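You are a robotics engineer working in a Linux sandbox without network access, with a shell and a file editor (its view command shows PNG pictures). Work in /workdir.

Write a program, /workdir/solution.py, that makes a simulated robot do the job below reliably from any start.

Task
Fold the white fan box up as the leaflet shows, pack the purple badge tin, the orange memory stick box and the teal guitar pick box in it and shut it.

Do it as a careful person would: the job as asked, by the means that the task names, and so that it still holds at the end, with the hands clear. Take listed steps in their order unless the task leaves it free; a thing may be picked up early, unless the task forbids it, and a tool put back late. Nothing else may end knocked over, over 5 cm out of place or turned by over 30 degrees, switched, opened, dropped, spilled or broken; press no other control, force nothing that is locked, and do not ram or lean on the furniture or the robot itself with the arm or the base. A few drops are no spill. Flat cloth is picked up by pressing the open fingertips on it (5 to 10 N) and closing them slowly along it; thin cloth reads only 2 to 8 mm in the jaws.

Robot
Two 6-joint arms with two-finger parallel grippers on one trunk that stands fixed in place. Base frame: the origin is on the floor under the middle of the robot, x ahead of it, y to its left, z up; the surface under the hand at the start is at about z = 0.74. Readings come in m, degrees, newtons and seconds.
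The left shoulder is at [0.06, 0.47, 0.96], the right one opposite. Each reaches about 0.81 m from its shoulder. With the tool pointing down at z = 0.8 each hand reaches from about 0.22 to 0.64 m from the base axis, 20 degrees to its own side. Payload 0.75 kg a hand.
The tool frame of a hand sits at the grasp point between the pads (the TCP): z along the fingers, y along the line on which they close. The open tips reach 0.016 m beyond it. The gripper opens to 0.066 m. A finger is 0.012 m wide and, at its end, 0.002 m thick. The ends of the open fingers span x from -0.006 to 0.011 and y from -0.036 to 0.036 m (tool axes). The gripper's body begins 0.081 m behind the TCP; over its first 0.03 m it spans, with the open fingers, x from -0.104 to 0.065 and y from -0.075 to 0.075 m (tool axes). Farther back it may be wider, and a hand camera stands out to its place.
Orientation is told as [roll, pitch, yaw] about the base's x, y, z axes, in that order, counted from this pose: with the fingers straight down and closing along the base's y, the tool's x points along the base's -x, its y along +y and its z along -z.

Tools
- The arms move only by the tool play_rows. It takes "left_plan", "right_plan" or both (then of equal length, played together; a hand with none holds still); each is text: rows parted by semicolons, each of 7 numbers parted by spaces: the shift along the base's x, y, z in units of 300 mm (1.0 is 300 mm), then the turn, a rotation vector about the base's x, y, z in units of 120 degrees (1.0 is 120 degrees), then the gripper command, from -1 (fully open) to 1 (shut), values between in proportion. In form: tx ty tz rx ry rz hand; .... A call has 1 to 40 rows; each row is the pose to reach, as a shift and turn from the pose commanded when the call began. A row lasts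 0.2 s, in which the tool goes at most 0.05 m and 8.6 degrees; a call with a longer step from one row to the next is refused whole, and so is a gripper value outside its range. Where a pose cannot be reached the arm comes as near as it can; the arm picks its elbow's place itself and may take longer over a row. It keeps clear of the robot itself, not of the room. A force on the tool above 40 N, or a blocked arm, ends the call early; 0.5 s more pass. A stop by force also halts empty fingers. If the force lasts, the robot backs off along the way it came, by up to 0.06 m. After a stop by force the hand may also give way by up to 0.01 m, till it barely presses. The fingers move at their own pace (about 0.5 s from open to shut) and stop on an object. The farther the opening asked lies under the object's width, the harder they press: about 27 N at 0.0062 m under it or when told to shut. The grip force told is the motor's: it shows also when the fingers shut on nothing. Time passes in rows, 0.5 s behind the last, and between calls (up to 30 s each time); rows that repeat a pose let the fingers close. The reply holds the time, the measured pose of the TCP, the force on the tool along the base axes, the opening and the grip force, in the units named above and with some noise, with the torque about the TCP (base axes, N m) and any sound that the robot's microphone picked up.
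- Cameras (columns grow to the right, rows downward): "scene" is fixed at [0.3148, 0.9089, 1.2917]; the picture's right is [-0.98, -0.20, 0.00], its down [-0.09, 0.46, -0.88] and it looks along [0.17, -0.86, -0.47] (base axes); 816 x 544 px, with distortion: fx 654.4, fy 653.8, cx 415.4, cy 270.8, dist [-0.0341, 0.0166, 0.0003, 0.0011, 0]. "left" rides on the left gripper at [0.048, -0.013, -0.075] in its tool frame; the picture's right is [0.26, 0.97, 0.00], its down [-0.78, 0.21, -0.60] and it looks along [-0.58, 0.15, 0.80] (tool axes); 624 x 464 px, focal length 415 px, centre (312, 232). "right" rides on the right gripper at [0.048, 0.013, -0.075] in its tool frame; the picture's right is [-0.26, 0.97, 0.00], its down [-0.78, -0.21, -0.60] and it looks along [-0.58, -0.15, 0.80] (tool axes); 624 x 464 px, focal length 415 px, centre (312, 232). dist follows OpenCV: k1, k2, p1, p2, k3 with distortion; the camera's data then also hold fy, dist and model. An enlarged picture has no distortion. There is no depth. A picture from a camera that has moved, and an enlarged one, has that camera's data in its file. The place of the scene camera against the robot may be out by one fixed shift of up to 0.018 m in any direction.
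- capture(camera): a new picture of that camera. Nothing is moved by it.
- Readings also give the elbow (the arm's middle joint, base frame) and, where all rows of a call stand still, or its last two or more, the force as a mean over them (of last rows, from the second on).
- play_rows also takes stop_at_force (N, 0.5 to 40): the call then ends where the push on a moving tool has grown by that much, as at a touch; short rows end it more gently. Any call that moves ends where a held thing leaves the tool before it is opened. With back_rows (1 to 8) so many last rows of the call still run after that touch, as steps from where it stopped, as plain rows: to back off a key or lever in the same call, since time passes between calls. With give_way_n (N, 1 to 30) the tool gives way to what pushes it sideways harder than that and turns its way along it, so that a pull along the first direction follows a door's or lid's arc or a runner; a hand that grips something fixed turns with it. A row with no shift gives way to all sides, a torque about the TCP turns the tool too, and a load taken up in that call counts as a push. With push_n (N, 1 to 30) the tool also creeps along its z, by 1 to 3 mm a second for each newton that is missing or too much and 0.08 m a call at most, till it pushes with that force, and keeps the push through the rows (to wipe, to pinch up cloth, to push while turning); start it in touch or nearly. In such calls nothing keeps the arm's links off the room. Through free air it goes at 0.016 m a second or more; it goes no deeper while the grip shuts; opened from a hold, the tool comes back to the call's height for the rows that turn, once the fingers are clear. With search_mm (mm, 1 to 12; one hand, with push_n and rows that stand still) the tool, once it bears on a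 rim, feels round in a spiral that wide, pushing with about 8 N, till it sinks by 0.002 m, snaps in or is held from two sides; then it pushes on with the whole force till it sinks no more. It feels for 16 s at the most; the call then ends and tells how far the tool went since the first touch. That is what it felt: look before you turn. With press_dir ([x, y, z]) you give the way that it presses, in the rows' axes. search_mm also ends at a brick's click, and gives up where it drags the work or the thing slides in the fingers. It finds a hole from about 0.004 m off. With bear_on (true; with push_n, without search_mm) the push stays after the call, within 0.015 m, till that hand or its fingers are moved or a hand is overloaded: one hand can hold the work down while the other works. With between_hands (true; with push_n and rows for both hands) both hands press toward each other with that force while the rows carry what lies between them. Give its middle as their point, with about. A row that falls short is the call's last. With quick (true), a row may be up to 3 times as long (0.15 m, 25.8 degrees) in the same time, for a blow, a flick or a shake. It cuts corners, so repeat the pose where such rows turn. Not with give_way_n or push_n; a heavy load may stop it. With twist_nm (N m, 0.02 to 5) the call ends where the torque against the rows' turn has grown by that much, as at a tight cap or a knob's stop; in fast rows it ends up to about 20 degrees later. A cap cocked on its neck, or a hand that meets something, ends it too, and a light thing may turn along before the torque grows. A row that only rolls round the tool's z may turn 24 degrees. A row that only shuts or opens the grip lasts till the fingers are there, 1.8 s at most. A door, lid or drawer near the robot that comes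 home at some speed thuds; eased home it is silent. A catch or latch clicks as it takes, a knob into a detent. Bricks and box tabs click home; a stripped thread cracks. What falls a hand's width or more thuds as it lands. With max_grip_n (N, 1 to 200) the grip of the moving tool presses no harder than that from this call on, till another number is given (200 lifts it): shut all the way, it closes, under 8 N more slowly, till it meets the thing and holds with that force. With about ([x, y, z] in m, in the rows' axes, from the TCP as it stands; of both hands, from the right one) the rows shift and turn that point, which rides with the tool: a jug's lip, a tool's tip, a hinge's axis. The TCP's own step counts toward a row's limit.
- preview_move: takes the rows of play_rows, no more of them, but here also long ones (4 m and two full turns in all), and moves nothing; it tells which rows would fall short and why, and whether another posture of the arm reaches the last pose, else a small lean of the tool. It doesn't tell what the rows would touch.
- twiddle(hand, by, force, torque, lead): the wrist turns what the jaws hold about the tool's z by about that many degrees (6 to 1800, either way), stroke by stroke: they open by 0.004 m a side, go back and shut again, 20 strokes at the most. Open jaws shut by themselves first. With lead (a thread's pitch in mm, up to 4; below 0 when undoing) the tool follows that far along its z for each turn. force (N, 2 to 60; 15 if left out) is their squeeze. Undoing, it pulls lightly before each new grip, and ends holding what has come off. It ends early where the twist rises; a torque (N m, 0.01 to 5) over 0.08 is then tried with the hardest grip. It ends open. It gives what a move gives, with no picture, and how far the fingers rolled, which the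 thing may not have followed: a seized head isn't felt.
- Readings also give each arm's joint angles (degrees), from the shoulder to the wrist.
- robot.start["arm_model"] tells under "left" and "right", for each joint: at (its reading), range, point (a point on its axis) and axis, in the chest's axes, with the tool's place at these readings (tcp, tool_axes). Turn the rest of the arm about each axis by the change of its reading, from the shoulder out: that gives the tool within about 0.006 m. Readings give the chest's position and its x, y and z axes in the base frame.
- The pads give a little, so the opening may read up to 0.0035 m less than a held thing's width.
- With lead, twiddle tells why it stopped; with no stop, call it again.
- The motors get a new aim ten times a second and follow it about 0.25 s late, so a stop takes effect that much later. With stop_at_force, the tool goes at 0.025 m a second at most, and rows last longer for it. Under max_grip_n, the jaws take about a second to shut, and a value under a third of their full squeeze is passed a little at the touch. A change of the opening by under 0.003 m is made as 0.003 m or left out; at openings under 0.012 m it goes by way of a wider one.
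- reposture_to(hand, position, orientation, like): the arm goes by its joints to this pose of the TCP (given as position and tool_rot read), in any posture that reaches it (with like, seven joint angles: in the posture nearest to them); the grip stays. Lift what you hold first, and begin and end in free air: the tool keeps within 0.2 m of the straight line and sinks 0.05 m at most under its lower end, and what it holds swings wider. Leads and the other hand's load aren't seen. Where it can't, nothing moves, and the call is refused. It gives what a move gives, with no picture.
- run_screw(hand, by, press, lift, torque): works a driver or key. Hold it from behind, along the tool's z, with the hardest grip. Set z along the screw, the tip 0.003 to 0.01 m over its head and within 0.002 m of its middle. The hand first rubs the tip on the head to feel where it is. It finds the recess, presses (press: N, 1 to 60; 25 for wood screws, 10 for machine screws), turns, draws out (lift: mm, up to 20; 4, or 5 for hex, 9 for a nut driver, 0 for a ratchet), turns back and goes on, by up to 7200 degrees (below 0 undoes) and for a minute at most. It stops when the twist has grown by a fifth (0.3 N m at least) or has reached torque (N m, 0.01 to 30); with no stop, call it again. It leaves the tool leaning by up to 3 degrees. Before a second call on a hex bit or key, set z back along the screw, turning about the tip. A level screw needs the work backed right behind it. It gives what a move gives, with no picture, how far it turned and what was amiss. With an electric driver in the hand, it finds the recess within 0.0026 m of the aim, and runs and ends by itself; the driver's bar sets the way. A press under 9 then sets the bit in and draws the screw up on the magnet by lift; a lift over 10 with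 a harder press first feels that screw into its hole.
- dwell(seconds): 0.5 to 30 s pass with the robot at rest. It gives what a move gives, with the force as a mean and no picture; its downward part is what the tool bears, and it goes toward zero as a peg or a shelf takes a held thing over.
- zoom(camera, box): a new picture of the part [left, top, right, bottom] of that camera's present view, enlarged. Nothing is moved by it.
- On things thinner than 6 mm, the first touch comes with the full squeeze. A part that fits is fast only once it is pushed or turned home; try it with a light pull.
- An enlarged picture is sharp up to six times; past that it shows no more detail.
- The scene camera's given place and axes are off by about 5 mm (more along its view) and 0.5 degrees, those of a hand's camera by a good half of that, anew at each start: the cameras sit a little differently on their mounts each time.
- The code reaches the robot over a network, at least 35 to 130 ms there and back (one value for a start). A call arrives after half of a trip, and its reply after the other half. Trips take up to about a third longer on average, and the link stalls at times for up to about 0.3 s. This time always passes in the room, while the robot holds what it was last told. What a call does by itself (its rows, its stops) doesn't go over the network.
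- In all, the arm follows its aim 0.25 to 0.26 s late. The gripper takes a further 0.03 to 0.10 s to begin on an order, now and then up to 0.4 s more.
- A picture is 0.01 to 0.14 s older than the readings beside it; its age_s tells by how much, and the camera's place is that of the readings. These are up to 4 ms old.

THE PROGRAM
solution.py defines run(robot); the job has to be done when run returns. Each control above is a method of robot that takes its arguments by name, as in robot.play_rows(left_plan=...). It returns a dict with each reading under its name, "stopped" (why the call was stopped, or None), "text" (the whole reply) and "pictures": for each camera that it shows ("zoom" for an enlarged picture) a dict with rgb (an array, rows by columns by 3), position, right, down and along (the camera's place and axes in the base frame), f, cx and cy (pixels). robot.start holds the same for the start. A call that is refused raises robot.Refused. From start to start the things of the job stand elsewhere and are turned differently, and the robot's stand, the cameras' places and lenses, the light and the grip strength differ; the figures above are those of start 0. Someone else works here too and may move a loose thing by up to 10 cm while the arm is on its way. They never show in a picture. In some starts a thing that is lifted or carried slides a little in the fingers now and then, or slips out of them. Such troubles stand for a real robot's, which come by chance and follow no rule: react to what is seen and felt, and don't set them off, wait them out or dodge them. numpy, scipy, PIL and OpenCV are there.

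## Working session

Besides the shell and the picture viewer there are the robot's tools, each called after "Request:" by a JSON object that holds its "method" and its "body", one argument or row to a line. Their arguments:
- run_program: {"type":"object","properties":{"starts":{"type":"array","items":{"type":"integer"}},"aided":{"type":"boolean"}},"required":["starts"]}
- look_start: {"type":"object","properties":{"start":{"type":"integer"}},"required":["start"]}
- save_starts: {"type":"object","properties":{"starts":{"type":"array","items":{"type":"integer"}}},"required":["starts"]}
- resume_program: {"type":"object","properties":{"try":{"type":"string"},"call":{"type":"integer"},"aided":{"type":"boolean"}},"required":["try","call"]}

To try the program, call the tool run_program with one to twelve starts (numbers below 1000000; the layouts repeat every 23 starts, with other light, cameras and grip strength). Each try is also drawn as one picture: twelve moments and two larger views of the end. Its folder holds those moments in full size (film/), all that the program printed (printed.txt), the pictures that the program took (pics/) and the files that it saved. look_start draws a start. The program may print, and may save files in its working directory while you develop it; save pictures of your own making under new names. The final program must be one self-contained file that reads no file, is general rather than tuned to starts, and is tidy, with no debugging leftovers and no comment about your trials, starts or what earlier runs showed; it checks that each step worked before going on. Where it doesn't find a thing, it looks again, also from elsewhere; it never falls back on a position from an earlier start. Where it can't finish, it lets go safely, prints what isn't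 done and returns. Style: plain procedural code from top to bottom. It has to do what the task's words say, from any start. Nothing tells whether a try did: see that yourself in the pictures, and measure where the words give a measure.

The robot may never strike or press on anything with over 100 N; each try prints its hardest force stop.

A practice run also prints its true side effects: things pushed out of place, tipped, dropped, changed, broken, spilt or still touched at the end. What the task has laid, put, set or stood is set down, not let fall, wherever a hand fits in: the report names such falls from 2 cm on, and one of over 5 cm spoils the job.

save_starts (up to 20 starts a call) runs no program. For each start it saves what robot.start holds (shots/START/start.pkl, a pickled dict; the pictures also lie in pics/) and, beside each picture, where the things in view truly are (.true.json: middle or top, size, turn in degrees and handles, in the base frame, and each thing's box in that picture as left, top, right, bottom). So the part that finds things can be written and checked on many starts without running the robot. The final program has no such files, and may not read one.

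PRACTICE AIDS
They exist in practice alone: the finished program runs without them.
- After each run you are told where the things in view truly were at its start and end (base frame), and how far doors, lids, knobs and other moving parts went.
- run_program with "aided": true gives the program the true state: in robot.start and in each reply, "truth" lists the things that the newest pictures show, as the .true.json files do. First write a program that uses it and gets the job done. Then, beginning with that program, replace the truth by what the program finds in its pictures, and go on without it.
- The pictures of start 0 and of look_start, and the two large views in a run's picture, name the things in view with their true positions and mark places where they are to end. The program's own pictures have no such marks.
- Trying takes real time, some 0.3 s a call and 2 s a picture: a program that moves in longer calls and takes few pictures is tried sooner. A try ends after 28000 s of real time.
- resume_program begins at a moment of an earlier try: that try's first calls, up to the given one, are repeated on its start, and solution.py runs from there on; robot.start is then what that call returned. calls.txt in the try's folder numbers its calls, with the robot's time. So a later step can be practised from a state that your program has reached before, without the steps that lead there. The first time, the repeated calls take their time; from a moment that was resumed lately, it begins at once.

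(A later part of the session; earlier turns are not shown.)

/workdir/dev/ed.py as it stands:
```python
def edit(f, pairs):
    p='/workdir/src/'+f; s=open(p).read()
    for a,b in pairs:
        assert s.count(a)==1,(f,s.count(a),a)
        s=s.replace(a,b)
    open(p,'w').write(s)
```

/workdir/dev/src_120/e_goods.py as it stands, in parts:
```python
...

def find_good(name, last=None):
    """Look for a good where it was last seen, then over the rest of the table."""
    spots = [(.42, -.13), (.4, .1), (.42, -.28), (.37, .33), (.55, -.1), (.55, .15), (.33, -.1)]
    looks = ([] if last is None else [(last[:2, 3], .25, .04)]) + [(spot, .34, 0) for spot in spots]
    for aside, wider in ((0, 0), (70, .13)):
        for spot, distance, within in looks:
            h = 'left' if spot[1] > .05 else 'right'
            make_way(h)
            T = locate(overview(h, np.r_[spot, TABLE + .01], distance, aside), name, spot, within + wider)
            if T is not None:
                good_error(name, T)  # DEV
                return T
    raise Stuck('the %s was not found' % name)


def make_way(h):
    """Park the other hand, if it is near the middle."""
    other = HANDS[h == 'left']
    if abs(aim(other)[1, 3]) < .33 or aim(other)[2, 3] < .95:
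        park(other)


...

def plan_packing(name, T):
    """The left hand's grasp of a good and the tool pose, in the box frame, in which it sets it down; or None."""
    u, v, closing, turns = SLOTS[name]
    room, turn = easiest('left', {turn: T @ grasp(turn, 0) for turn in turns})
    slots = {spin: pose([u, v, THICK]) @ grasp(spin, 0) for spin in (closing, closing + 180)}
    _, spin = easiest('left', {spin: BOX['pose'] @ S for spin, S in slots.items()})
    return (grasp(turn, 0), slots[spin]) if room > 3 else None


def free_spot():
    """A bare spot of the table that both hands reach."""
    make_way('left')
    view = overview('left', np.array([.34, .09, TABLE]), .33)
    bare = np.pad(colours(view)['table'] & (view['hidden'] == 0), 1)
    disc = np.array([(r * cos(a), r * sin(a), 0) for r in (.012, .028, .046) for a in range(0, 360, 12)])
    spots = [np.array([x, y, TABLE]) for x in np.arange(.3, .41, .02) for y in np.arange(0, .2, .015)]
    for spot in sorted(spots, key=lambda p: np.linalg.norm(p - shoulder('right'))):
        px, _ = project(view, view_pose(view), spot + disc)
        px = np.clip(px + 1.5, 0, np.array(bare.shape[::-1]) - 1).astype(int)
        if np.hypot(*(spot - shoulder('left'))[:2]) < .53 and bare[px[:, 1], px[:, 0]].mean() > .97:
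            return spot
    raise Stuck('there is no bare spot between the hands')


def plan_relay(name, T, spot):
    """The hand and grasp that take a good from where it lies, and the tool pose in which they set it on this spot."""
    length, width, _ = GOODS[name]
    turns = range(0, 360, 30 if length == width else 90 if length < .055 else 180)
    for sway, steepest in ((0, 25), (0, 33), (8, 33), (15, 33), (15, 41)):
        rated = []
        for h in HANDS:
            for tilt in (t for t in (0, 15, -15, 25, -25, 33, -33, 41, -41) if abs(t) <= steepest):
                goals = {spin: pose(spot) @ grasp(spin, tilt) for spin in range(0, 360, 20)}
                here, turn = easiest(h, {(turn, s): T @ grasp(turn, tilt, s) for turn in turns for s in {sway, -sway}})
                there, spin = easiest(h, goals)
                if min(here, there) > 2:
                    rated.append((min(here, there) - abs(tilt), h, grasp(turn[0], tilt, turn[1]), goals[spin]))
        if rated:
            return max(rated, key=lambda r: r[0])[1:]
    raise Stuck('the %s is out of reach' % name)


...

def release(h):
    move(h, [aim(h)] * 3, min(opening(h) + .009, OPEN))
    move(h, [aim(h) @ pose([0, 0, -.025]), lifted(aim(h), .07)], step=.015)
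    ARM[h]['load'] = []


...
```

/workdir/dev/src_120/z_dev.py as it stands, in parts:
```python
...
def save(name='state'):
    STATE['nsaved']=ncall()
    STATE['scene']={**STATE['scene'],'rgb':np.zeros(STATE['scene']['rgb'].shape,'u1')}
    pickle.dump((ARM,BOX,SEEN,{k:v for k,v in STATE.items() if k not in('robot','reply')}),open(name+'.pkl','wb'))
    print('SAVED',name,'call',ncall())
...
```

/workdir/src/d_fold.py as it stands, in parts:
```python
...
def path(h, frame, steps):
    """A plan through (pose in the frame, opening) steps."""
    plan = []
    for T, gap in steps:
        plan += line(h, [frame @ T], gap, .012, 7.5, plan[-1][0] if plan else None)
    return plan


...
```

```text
truly, at the start (base frame, m): white fan box middle [0.434, 0.281, 0.741], turned -68.0 degrees; purple badge tin middle [0.449, -0.175, 0.758], turned 38.0 degrees; white fan box inside top [0.435, 0.282, 0.743], turned -68.0 degrees; orange memory stick box middle [0.433, -0.096, 0.757], turned 19.0 degrees; teal guitar pick box middle [0.385, -0.032, 0.757], turned 35.0 degrees; brown goods board middle [0.424, -0.1, 0.744], turned 26.0 degrees; white fan box front wall middle [0.348, 0.247, 0.741], turned to -0.0 degrees (shut 90.0, open 0.0); white fan box right front ear middle [0.386, 0.145, 0.741], turned to -0.0 degrees (shut 90.0, open 0.0); white fan box wall top middle [0.324, 0.238, 0.741], turned to -0.0 degrees (shut 90.0, open 0.0); white fan box inner wall middle [0.301, 0.228, 0.741], turned to 0.0 degrees (shut 90.0, open 0.0); white fan box left front ear middle [0.306, 0.348, 0.741], turned to -0.0 degrees (shut 90.0, open 0.0); white fan box left side middle [0.394, 0.383, 0.741], turned to 0.0 degrees (shut 90.0, open 0.0); white fan box right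 side middle [0.474, 0.18, 0.741], turned to 0.0 degrees (shut 90.0, open 0.0); white fan box back wall middle [0.519, 0.315, 0.741], turned to -0.0 degrees (shut 90.0, open 0.0); white fan box left back ear middle [0.478, 0.416, 0.741], turned to 0.0 degrees (shut 90.0, open 0.0); white fan box right back ear middle [0.559, 0.213, 0.741], turned to 0.0 degrees (shut 90.0, open 0.0)
truly, at the end (base frame, m): white fan box middle [0.383, 0.188, 0.741], turned -18.0 degrees; white fan box inside top [0.383, 0.19, 0.743], turned -18.0 degrees; white fan box left lid wing middle [0.307, 0.217, 0.769], turned to 91.6 degrees (shut 90.0, open 0.0); white fan box left side middle [0.3, 0.215, 0.764], turned to 89.2 degrees (shut 90.0, open 0.0); white fan box lid middle [0.385, 0.195, 0.786], turned to 93.0 degrees (shut 90.0, open 0.0); white fan box back wall middle [0.404, 0.255, 0.764], turned to 87.2 degrees (shut 90.0, open 0.0); white fan box wall top middle [0.363, 0.126, 0.787], turned to 87.2 degrees (shut 90.0, open 0.0); white fan box left front ear middle [0.307, 0.143, 0.764], turned to 89.6 degrees (shut 90.0, open 0.0); white fan box lid flap middle [0.365, 0.133, 0.768], turned to 85.7 degrees (shut 90.0, open 0.0); white fan box inner wall middle [0.364, 0.129, 0.765], turned to 92.7 degrees (shut 90.0, open 0.0); white fan box front wall middle [0.362, 0.122, 0.764], turned to 89.4 degrees (shut 90.0, open 0.0); white fan box right lid wing middle [0.461, 0.168, 0.769], turned to 93.4 degrees (shut 90.0, open 0.0); white fan box right side middle [0.466, 0.162, 0.764], turned to 89.2 degrees (shut 90.0, open 0.0)
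truly, parts that move: white fan box front wall turns from 90 (shut) to 0 (open) degrees: -0 at the start, -0.1 to 91.1 on the way, 89.4 at the end; white fan box right front ear turns from 90 (shut) to 0 (open) degrees: -0 at the start, -34 to 158.1 on the way, 89.6 at the end; white fan box wall top turns from 90 (shut) to 0 (open) degrees: -0 at the start, -0 to 88.9 on the way, 87.2 at the end; white fan box inner wall turns from 90 (shut) to 0 (open) degrees: 0 at the start, 0 to 121.9 on the way, 92.7 at the end; white fan box left front ear turns from 90 (shut) to 0 (open) degrees: -0 at the start, -31.7 to 156 on the way, 89.6 at the end; white fan box left side turns from 90 (shut) to 0 (open) degrees: 0 at the start, 0 to 150.4 on the way, 89.2 at the end; white fan box right side turns from 90 (shut) to 0 (open) degrees: 0 at the start, 0 to 150.9 on the way, 89.2 at the end; white fan box back wall turns from 90 (shut) to 0 (open) degrees: -0 at the start, -0.8 to 90.6 on the way, 87.2 at the end
The box is folded, packed and shut.

start 88: the program ran to its end; ended at 1306 s after 729 calls; force stops 0; side effects: none; picture: runs/127_start88/film.png
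truly, at the start (base frame, m): white fan box middle [0.355, 0.093, 0.741], turned -80.0 degrees; purple badge tin middle [0.318, -0.175, 0.758], turned -101.0 degrees; white fan box inside top [0.357, 0.094, 0.743], turned -80.0 degrees; orange memory stick box middle [0.382, -0.223, 0.757], turned -120.0 degrees; teal guitar pick box middle [0.46, -0.239, 0.757], turned -104.0 degrees; brown goods board middle [0.386, -0.214, 0.744], turned -113.0 degrees; white fan box right side middle [0.373, -0.014, 0.741], turned to 0.0 degrees (shut 90.0, open 0.0); white fan box front wall middle [0.265, 0.078, 0.741], turned to -0.0 degrees (shut 90.0, open 0.0); white fan box back wall middle [0.446, 0.109, 0.741], turned to -0.0 degrees (shut 90.0, open 0.0); white fan box right front ear middle [0.28, -0.03, 0.741], turned to -0.0 degrees (shut 90.0, open 0.0); white fan box wall top middle [0.239, 0.074, 0.741], turned to -0.0 degrees (shut 90.0, open 0.0); white fan box right back ear middle [0.463, 0.001, 0.741], turned to 0.0 degrees (shut 90.0, open 0.0); white fan box inner wall middle [0.214, 0.069, 0.741], turned to -0.0 degrees (shut 90.0, open 0.0); white fan box left side middle [0.337, 0.201, 0.741], turned to 0.0 degrees (shut 90.0, open 0.0); white fan box left front ear middle [0.244, 0.185, 0.741], turned to -0.0 degrees (shut 90.0, open 0.0); white fan box left back ear middle [0.427, 0.216, 0.741], turned to 0.0 degrees (shut 90.0, open 0.0)
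truly, at the end (base frame, m): white fan box middle [0.388, 0.17, 0.741], turned -18.0 degrees; white fan box inside top [0.389, 0.171, 0.743], turned -18.0 degrees; white fan box left back ear middle [0.35, 0.251, 0.764], turned to 89.3 degrees (shut 90.0, open 0.0); white fan box left lid wing middle [0.311, 0.199, 0.769], turned to 89.1 degrees (shut 90.0, open 0.0); white fan box left side middle [0.306, 0.196, 0.764], turned to 89.2 degrees (shut 90.0, open 0.0); white fan box back wall middle [0.41, 0.237, 0.764], turned to 87.2 degrees (shut 90.0, open 0.0); white fan box lid middle [0.391, 0.177, 0.786], turned to 92.9 degrees (shut 90.0, open 0.0); white fan box left front ear middle [0.313, 0.125, 0.764], turned to 89.6 degrees (shut 90.0, open 0.0); white fan box wall top middle [0.368, 0.107, 0.787], turned to 87.1 degrees (shut 90.0, open 0.0); white fan box lid flap middle [0.371, 0.115, 0.768], turned to 86.6 degrees (shut 90.0, open 0.0); white fan box inner wall middle [0.37, 0.11, 0.765], turned to 92.0 degrees (shut 90.0, open 0.0); white fan box right lid wing middle [0.467, 0.149, 0.769], turned to 92.4 degrees (shut 90.0, open 0.0); white fan box front wall middle [0.367, 0.104, 0.764], turned to 89.3 degrees (shut 90.0, open 0.0); white fan box right side middle [0.471, 0.144, 0.764], turned to 89.2 degrees (shut 90.0, open 0.0)
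truly, parts that move: white fan box right side turns from 90 (shut) to 0 (open) degrees: 0 at the start, 0 to 151.1 on the way, 89.2 at the end; white fan box front wall turns from 90 (shut) to 0 (open) degrees: -0 at the start, -0.1 to 90.7 on the way, 89.3 at the end; white fan box back wall turns from 90 (shut) to 0 (open) degrees: -0 at the start, -0.8 to 90.6 on the way, 87.2 at the end; white fan box right front ear turns from 90 (shut) to 0 (open) degrees: -0 at the start, -35.3 to 160.3 on the way, 89.6 at the end; white fan box wall top turns from 90 (shut) to 0 (open) degrees: -0 at the start, -0 to 89.5 on the way, 87.1 at the end; white fan box right back ear turns from 90 (shut) to 0 (open) degrees: 0 at the start, -35.7 to 157 on the way, 89.3 at the end; white fan box inner wall turns from 90 (shut) to 0 (open) degrees: -0 at the start, -0.1 to 120 on the way, 92 at the end; white fan box left side turns from 90 (shut) to 0 (open) degrees: 0 at the start, 0 to 150.5 on the way, 89.2 at the end
The box is folded, packed and shut.

start 106: the program ran to its end; ended at 1061 s after 596 calls; force stops 0; side effects: none; picture: runs/127_start106/film.png
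truly, at the start (base frame, m): white fan box middle [0.319, 0.133, 0.741], turned -73.0 degrees; purple badge tin middle [0.589, -0.166, 0.758], turned 64.0 degrees; white fan box inside top [0.32, 0.134, 0.743], turned -73.0 degrees; orange memory stick box middle [0.539, -0.102, 0.757], turned 45.0 degrees; teal guitar pick box middle [0.468, -0.066, 0.757], turned 61.0 degrees; white fan box front wall middle [0.231, 0.107, 0.741], turned to -0.0 degrees (shut 90.0, open 0.0); white fan box wall top middle [0.206, 0.099, 0.741], turned to -0.0 degrees (shut 90.0, open 0.0); white fan box inner wall middle [0.182, 0.092, 0.741], turned to -0.0 degrees (shut 90.0, open 0.0); white fan box right front ear middle [0.26, 0.002, 0.741], turned to -0.0 degrees (shut 90.0, open 0.0); white fan box right side middle [0.35, 0.029, 0.741], turned to 0.0 degrees (shut 90.0, open 0.0); white fan box left front ear middle [0.197, 0.21, 0.741], turned to -0.0 degrees (shut 90.0, open 0.0); brown goods board middle [0.533, -0.11, 0.744], turned 52.0 degrees; white fan box left side middle [0.287, 0.238, 0.741], turned to 0.0 degrees (shut 90.0, open 0.0); white fan box back wall middle [0.407, 0.16, 0.741], turned to -0.0 degrees (shut 90.0, open 0.0); white fan box right back ear middle [0.438, 0.055, 0.741], turned to 0.0 degrees (shut 90.0, open 0.0); white fan box left back ear middle [0.375, 0.264, 0.741], turned to 0.0 degrees (shut 90.0, open 0.0)
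truly, at the end (base frame, m): white fan box middle [0.348, 0.368, 0.742], turned -111.0 degrees; purple badge tin middle [0.528, -0.048, 0.767], turned 128.0 degrees; orange memory stick box middle [0.581, -0.044, 0.757], turned 49.0 degrees; teal guitar pick box middle [0.504, -0.007, 0.757], turned 48.0 degrees; white fan box wall top middle [0.286, 0.391, 0.787], turned to 87.1 degrees (shut 90.0, open 0.0); white fan box inner wall middle [0.29, 0.39, 0.765], turned to 92.0 degrees (shut 90.0, open 0.0); white fan box front wall middle [0.283, 0.392, 0.764], turned to 89.4 degrees (shut 90.0, open 0.0); white fan box right side middle [0.317, 0.287, 0.764], turned to 89.2 degrees (shut 90.0, open 0.0); white fan box right back ear middle [0.39, 0.286, 0.764], turned to 83.4 degrees (shut 90.0, open 0.0); white fan box left side middle [0.379, 0.449, 0.764], turned to 89.2 degrees (shut 90.0, open 0.0); white fan box left back ear middle [0.434, 0.401, 0.764], turned to 83.0 degrees (shut 90.0, open 0.0); white fan box back wall middle [0.434, 0.335, 0.742], turned to -0.0 degrees (shut 90.0, open 0.0); white fan box lid middle [0.514, 0.304, 0.742], turned to 0.0 degrees (shut 90.0, open 0.0); white fan box right lid wing middle [0.482, 0.211, 0.742], turned to 0.1 degrees (shut 90.0, open 0.0); white fan box left lid wing middle [0.552, 0.395, 0.742], turned to 0.1 degrees (shut 90.0, open 0.0); white fan box lid flap middle [0.591, 0.275, 0.742], turned to -0.0 degrees (shut 90.0, open 0.0)
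truly, parts that move: white fan box front wall turns from 90 (shut) to 0 (open) degrees: -0 at the start, -0.1 to 91 on the way, 89.4 at the end; white fan box wall top turns from 90 (shut) to 0 (open) degrees: -0 at the start, -0 to 89.4 on the way, 87.1 at the end; white fan box inner wall turns from 90 (shut) to 0 (open) degrees: -0 at the start, -0 to 120.7 on the way, 92 at the end; white fan box right front ear turns from 90 (shut) to 0 (open) degrees: -0 at the start, -34.3 to 159.3 on the way, 89.6 at the end; white fan box right side turns from 90 (shut) to 0 (open) degrees: 0 at the start, 0 to 150.8 on the way, 89.2 at the end; white fan box left front ear turns from 90 (shut) to 0 (open) degrees: -0 at the start, -33.2 to 154.4 on the way, 89.6 at the end; white fan box left side turns from 90 (shut) to 0 (open) degrees: 0 at the start, 0 to 150.6 on the way, 89.2 at the end; white fan box back wall turns from 90 (shut) to 0 (open) degrees: -0 at the start, -0.8 to 0.5 on the way, -0 at the end
Stopped: the badge tin does not get into the box. Not done: pack goods, fold wings, fold tuck, shut.

start 113: the program ran to its end; ended at 1302 s after 718 calls; force stops 0; side effects: none; picture: runs/127_start113/film.png
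truly, at the start (base frame, m): white fan box middle [0.343, 0.154, 0.741], turned -34.0 degrees; purple badge tin middle [0.622, -0.128, 0.758], turned 74.0 degrees; white fan box inside top [0.344, 0.155, 0.743], turned -34.0 degrees; orange memory stick box middle [0.562, -0.074, 0.757], turned 55.0 degrees; teal guitar pick box middle [0.486, -0.051, 0.757], turned 71.0 degrees; white fan box back wall middle [0.394, 0.23, 0.741], turned to -0.0 degrees (shut 90.0, open 0.0); white fan box right front ear middle [0.382, 0.015, 0.741], turned to -0.0 degrees (shut 90.0, open 0.0); white fan box inner wall middle [0.264, 0.035, 0.741], turned to -0.0 degrees (shut 90.0, open 0.0); white fan box left back ear middle [0.303, 0.29, 0.741], turned to 0.0 degrees (shut 90.0, open 0.0); white fan box left side middle [0.252, 0.214, 0.741], turned to 0.0 degrees (shut 90.0, open 0.0); white fan box right back ear middle [0.484, 0.17, 0.741], turned to 0.0 degrees (shut 90.0, open 0.0); white fan box lid middle [0.442, 0.303, 0.741], turned to -0.0 degrees (shut 90.0, open 0.0); white fan box right side middle [0.434, 0.094, 0.741], turned to 0.0 degrees (shut 90.0, open 0.0); white fan box wall top middle [0.278, 0.056, 0.741], turned to -0.0 degrees (shut 90.0, open 0.0); white fan box front wall middle [0.292, 0.078, 0.741], turned to -0.0 degrees (shut 90.0, open 0.0); white fan box left lid wing middle [0.361, 0.36, 0.741], turned to 0.0 degrees (shut 90.0, open 0.0)
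truly, at the end (base frame, m): white fan box middle [0.364, 0.161, 0.741], turned -21.0 degrees; white fan box inside top [0.365, 0.163, 0.743], turned -21.0 degrees; white fan box left lid wing middle [0.291, 0.195, 0.77], turned to 93.6 degrees (shut 90.0, open 0.0); white fan box back wall middle [0.39, 0.226, 0.764], turned to 87.2 degrees (shut 90.0, open 0.0); white fan box left side middle [0.283, 0.193, 0.764], turned to 89.2 degrees (shut 90.0, open 0.0); white fan box lid middle [0.367, 0.168, 0.786], turned to 92.9 degrees (shut 90.0, open 0.0); white fan box wall top middle [0.34, 0.1, 0.787], turned to 86.9 degrees (shut 90.0, open 0.0); white fan box lid flap middle [0.343, 0.107, 0.768], turned to 86.6 degrees (shut 90.0, open 0.0); white fan box inner wall middle [0.342, 0.103, 0.765], turned to 92.2 degrees (shut 90.0, open 0.0); white fan box right lid wing middle [0.441, 0.136, 0.77], turned to 92.7 degrees (shut 90.0, open 0.0); white fan box front wall middle [0.339, 0.097, 0.764], turned to 89.3 degrees (shut 90.0, open 0.0); white fan box right side middle [0.445, 0.129, 0.764], turned to 89.2 degrees (shut 90.0, open 0.0); white fan box right front ear middle [0.394, 0.078, 0.764], turned to 89.6 degrees (shut 90.0, open 0.0)
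truly, parts that move: white fan box back wall turns from 90 (shut) to 0 (open) degrees: -0 at the start, -1.9 to 90.6 on the way, 87.2 at the end; white fan box right front ear turns from 90 (shut) to 0 (open) degrees: -0 at the start, -30.6 to 159.4 on the way, 89.6 at the end; white fan box inner wall turns from 90 (shut) to 0 (open) degrees: -0 at the start, -0 to 122.2 on the way, 92.2 at the end; white fan box left back ear turns from 90 (shut) to 0 (open) degrees: 0 at the start, -35 to 154.8 on the way, 89.3 at the end; white fan box left side turns from 90 (shut) to 0 (open) degrees: 0 at the start, 0 to 151 on the way, 89.2 at the end; white fan box right back ear turns from 90 (shut) to 0 (open) degrees: 0 at the start, -30.8 to 155.6 on the way, 89.3 at the end; white fan box lid turns from 90 (shut) to 0 (open) degrees: -0 at the start, -0.2 to 92.9 on the way, 92.9 at the end; white fan box right side turns from 90 (shut) to 0 (open) degrees: 0 at the start, 0 to 150.1 on the way, 89.2 at the end
The box is folded, packed and shut.
```

```bash
cd /workdir; cp solution.py dev/final_127.py; cp -r src dev/src_127; awk '$1>=400' runs/127_start106/calls.txt | awk '{printf "%s:%s%s ", $1,$2,($4=="play_rows"?"":"["$4"]")}'; echo; ls runs/127_start106/pics/*.png | sed 's/.*\///' | sort -n | tail -42 | tr '\n' ' '
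```

```text
400:730.4[capture] 401:733.6 402:737.3 403:737.4[capture] 404:739.7 405:740.5 406:741.3 407:742.1 408:744.1 409:745.8 410:748.3 411:750.3 412:751.6 413:753.4 414:754.9 415:755.7[reposture_to] 416:756.5 417:756.6[capture] 418:759.0 419:759.1[capture] 420:762.0 421:764.5 422:765.3[reposture_to] 423:766.1 424:766.2[capture] 425:769.3 426:775.5 427:775.7[capture] 428:778.2 429:779.1 430:780.0 431:780.8 432:782.8 433:784.6 434:786.9 435:788.1 436:790.0 437:793.4 438:793.5[capture] 439:796.1 440:796.2[capture] 441:800.5 442:803.0 443:803.1[capture] 444:804.9 445:805.0[capture] 446:808.2 447:812.9 448:813.0[capture] 449:816.1 450:817.0 451:817.8 452:818.7 453:820.8 454:822.0 455:823.9 456:828.5 457:828.7[capture] 458:832.3 459:835.0 460:835.1[capture] 461:838.3 462:842.2 463:842.3[capture] 464:844.5 465:845.4 466:846.2 467:847.0 468:849.0 469:850.9 470:852.1 471:854.3 472:855.1[reposture_to] 473:856.2 474:857.4 475:859.3 476:860.9 477:861.0[capture] 478:863.4 479:863.5[capture] 480:866.5 481:869.0 482:869.8[reposture_to] 483:870.8 484:870.9[capture] 485:874.1 486:877.8 487:877.9[capture] 488:880.5 489:881.3 490:882.2 491:883.0 492:885.9 493:888.3 494:889.5 495:891.6 496:892.5[reposture_to] 497:893.3 498:894.5 499:896.3 500:898.2 501:898.3[capture] 502:900.5 503:900.6[capture] 504:903.9 505:906.4 506:907.2[reposture_to] 507:908.0 508:908.1[capture] 509:911.4 510:915.2 511:915.4[capture] 512:918.1 513:919.0 514:919.8 515:920.6 516:923.7 517:925.3 518:927.5 519:928.8 520:930.6 521:932.3 522:932.4[capture] 523:934.8 524:934.9[capture] 525:938.0 526:940.7 527:940.8[capture] 528:943.9 529:947.6 530:947.7[capture] 531:950.3 532:951.2 533:952.1 534:952.9 535:954.9 536:956.7 537:959.0 538:960.2 539:962.0 540:964.0 541:964.1[capture] 542:966.2 543:966.4[capture] 544:969.6 545:972.3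 546:972.4[capture] 547:975.6 548:979.2 549:979.4[capture] 550:982.0 551:982.8 552:983.6 553:984.4 554:986.5 555:988.1 556:990.4 557:991.6 558:993.4 559:995.3 560:995.4[capture] 561:997.5 562:997.7[capture] 563:1000.5 564:1003.2 565:1003.3[capture] 566:1006.5 567:1010.2 568:1010.3[capture] 569:1012.9 570:1013.7 571:1014.6 572:1015.6 573:1017.6 574:1018.8 575:1020.6 576:1022.7 577:1022.8[capture] 578:1026.5 579:1029.2 580:1029.3[capture] 581:1032.5 582:1038.8 583:1038.9[capture] 584:1041.1 585:1041.9 586:1042.8 587:1043.6 588:1045.6 589:1046.8 590:1048.6 591:1049.9 592:1050.9 593:1052.1 594:1053.1 595:1054.6 596:1060.8 
399_left.png 413_right.png 439_left.png 440_zoom.png 443_right.png 446_left.png 449_right.png 464_right.png 466_right.png 471_left.png 474_right.png 486_right.png 488_right.png 491_left.png 493_left.png 496_right.png 506_right.png 509_left.png 512_right.png 526_right.png 528_right.png 533_left.png 537_right.png 551_right.png 553_right.png 558_left.png 561_right.png 573_right.png 575_right.png 578_left.png 581_right.png 592_right.png 594_right.png 598_left.png 601_right.png 612_right.png 614_right.png 617_left.png 620_right.png 630_right.png 633_left.png 636_right.png 
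```

View /workdir/runs/127_start106/film.png

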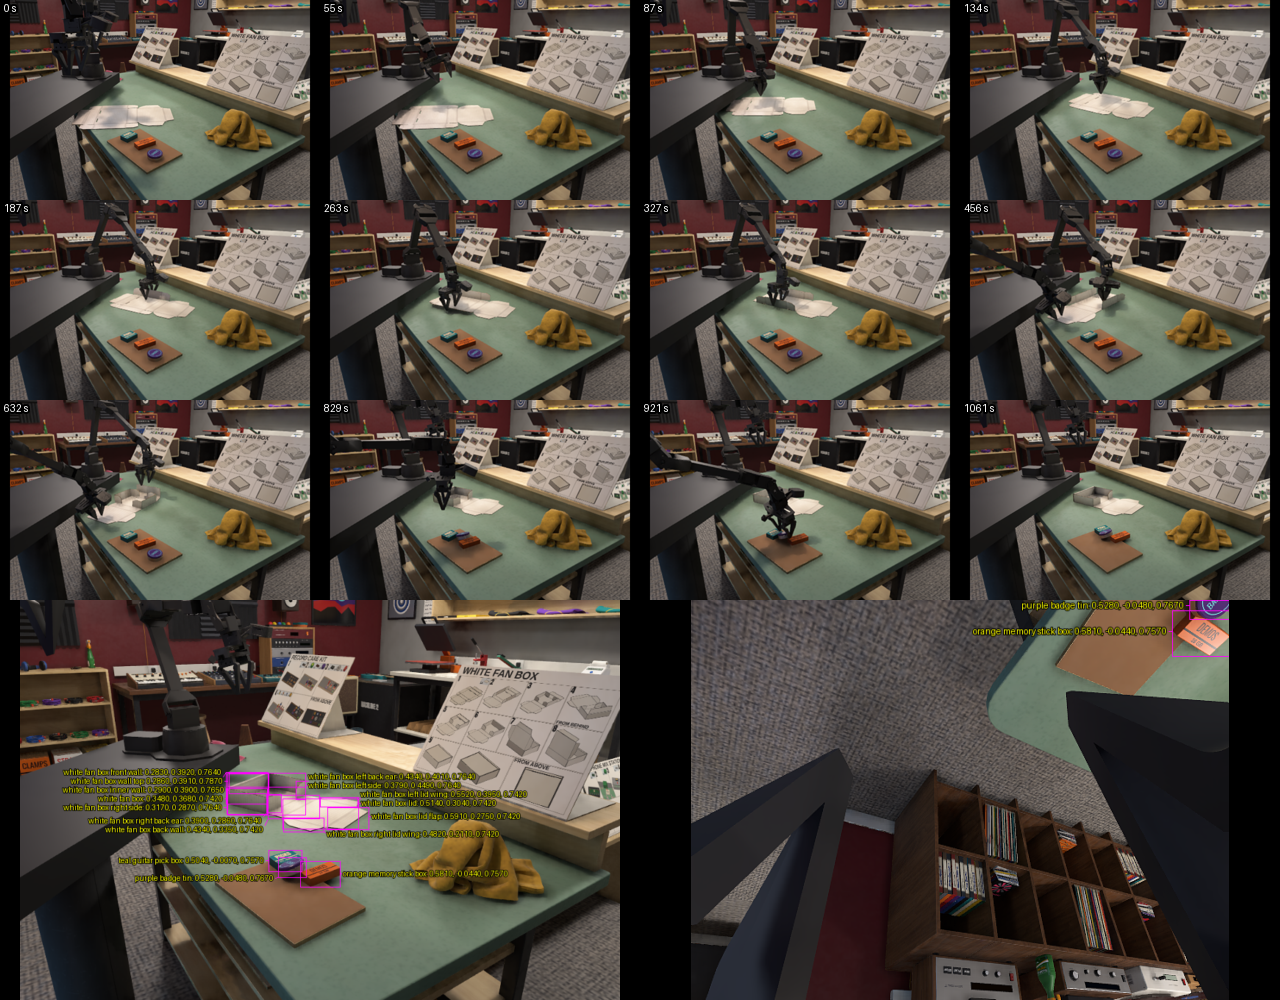

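```bash
cd /workdir; python3 - <<'E'
from PIL import Image,ImageDraw
ns=['443_right','446_left','449_right','464_right','466_right','471_left','474_right','486_right','488_right','496_right','512_right','537_right','561_right','581_right','620_right','636_right']
W=Image.new('RGB',(4*468,4*348))
for i,n in enumerate(ns):
    im=Image.open('runs/127_start106/pics/%s.png'%n).convert('RGB').resize((468,348));ImageDraw.Draw(im).text((4,4),n,fill='yellow')
    W.paste(im,((i%4)*468,(i//4)*348))
W.save('dev/cmp106.png')
E
awk '$1>=385 && $1<=402' runs/127_start106/calls.txt | tr '\n' ';'
```

```text
385 704.3 s play_rows;386 708.8 s play_rows;387 711.8 s play_rows;388 713.0 s play_rows;389 714.7 s play_rows;390 716.6 s play_rows;391 717.4 s reposture_to;392 718.2 s play_rows;393 718.3 s capture;394 718.5 s zoom;395 722.0 s play_rows;396 724.7 s play_rows;397 724.8 s capture;398 727.6 s play_rows;399 730.3 s play_rows;400 730.4 s capture;401 733.6 s play_rows;402 737.3 s play_rows;
```

View /workdir/dev/cmp106.png

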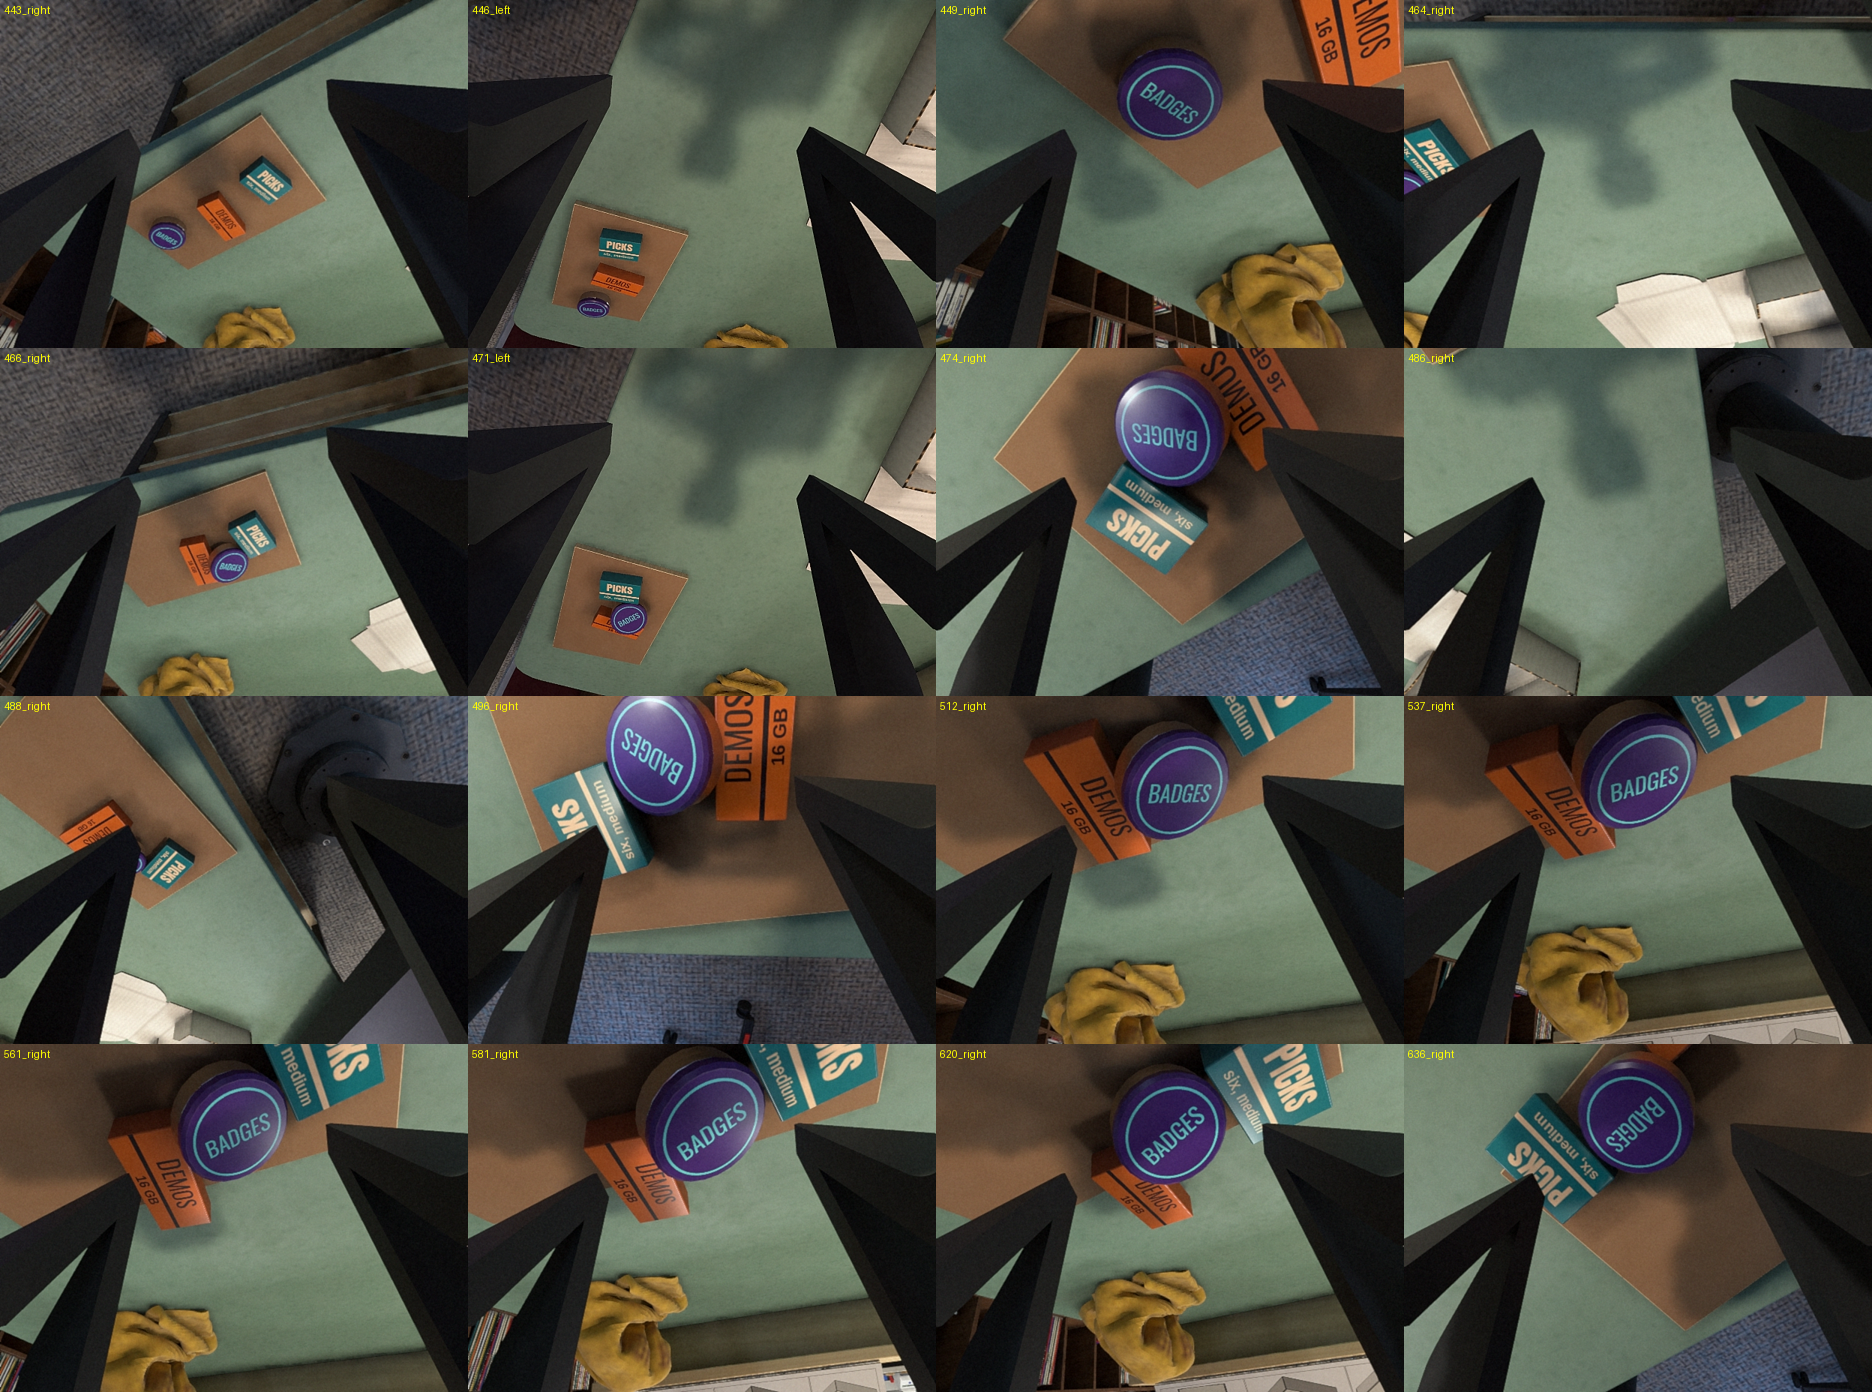

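```bash
cd /workdir; grep -n "DEV" src/e_goods.py; python3 - <<'E'
import sys; sys.path.insert(0,'/workdir/dev')
from ed import edit
s=open('/workdir/src/e_goods.py').read()
i=s.index('def find_good');print(s[i:s.index('def make_way')])
i=s.index('def plan_packing');print(s[i:s.index('def free_spot')])
i=s.index('def plan_relay');print(s[i:s.index('def release')])
E
```

```text
82:            print('m%.1f' % misfit, end=' ')  # DEV
105:                good_error(name, T)  # DEV
184:    good_error(name, seen)  # DEV
194:    say('took %s' % name, h)  # DEV
219:        say('set', h)  # DEV
def find_good(name, last=None):
    """Look for a good where it was last seen, then over the rest of the table."""
    spots = [(.42, -.13), (.4, .1), (.42, -.28), (.37, .33), (.55, -.1), (.55, .15), (.33, -.1)]
    looks = ([] if last is None else [(last[:2, 3], .25, .04)]) + [(spot, .34, 0) for spot in spots]
    for aside, wider in ((0, 0), (70, .13)):
        for spot, distance, within in looks:
            h = 'left' if spot[1] > .05 else 'right'
            make_way(h)
            T = locate(overview(h, np.r_[spot, TABLE + .01], distance, aside), name, spot, within + wider)
            if T is not None:
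                good_error(name, T)  # DEV
                return T
    raise Stuck('the %s was not found' % name)



def plan_packing(name, T):
    """The left hand's grasp of a good and the tool pose, in the box frame, in which it sets it down; or None."""
    u, v, closing, turns = SLOTS[name]
    room, turn = easiest('left', {turn: T @ grasp(turn, 0) for turn in turns})
    slots = {spin: pose([u, v, THICK]) @ grasp(spin, 0) for spin in (closing, closing + 180)}
    _, spin = easiest('left', {spin: BOX['pose'] @ S for spin, S in slots.items()})
    return (grasp(turn, 0), slots[spin]) if room > 3 else None



def plan_relay(name, T, spot):
    """The hand and grasp that take a good from where it lies, and the tool pose in which they set it on this spot."""
    length, width, _ = GOODS[name]
    turns = range(0, 360, 30 if length == width else 90 if length < .055 else 180)
    for sway, steepest in ((0, 25), (0, 33), (8, 33), (15, 33), (15, 41)):
        rated = []
        for h in HANDS:
            for tilt in (t for t in (0, 15, -15, 25, -25, 33, -33, 41, -41) if abs(t) <= steepest):
                goals = {spin: pose(spot) @ grasp(spin, tilt) for spin in range(0, 360, 20)}
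                here, turn = easiest(h, {(turn, s): T @ grasp(turn, tilt, s) for turn in turns for s in {sway, -sway}})
                there, spin = easiest(h, goals)
                if min(here, there) > 2:
                    rated.append((min(here, there) - abs(tilt), h, grasp(turn[0], tilt, turn[1]), goals[spin]))
        if rated:
            return max(rated, key=lambda r: r[0])[1:]
    raise Stuck('the %s is out of reach' % name)


def take(h, name, T, G):
    """Look at a good again from close by and pick it up with this grasp. False if the hand is empty."""
    make_way(h)
    travel(h, choose(h, [[T @ G @ pose([0, 0, -.06]), T @ G]])[1], OPEN, .06)
    seen = locate(look(h), name, T[:2, 3])
    for aside in (.035, -.035):
        if seen is None:
            with suppress(Stuck):
                move(h, [T @ G @ pose([.02, aside, -.12])])
                seen = locate(look(h), name, T[:2, 3])
    if seen is None or apart(seen, T)[0] > .03:
        return False
    good_error(name, seen)  # DEV
    length, width, _ = GOODS[name]
    turn = (heading((inv(T) @ seen)[:, 0]) + 90) % 180 - 90
    if abs(turn) > 25 and length != width:
        return False
    T = pose(seen[:3, 3], T[:3, :3] @ rot(UP, turn * (length != width)))
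    across_it = length if abs(G[0, 1]) > .7 else width
    move(h, [T @ G @ pose([0, 0, -back]) for back in (.05, .035, .018, 0)], min(across_it + .022, OPEN), step=.012)
    settle(h, .0015)
    move(h, [T @ G] * 7, 0, max_grip_n=10)
    say('took %s' % name, h)  # DEV
    if abs(opening(h) + .001 - across_it) > .006 or STATE['reply'][h + '_grip_force'] < 3:
        release(h)
        return False
    ARM[h].update(load=[apply(inv(G), solid(name) * [1.15, 1.15, 1])], taken=T @ G)
    move(h, [lifted(T @ G, .02), lifted(T @ G, .06)], step=.015)
    return True
```

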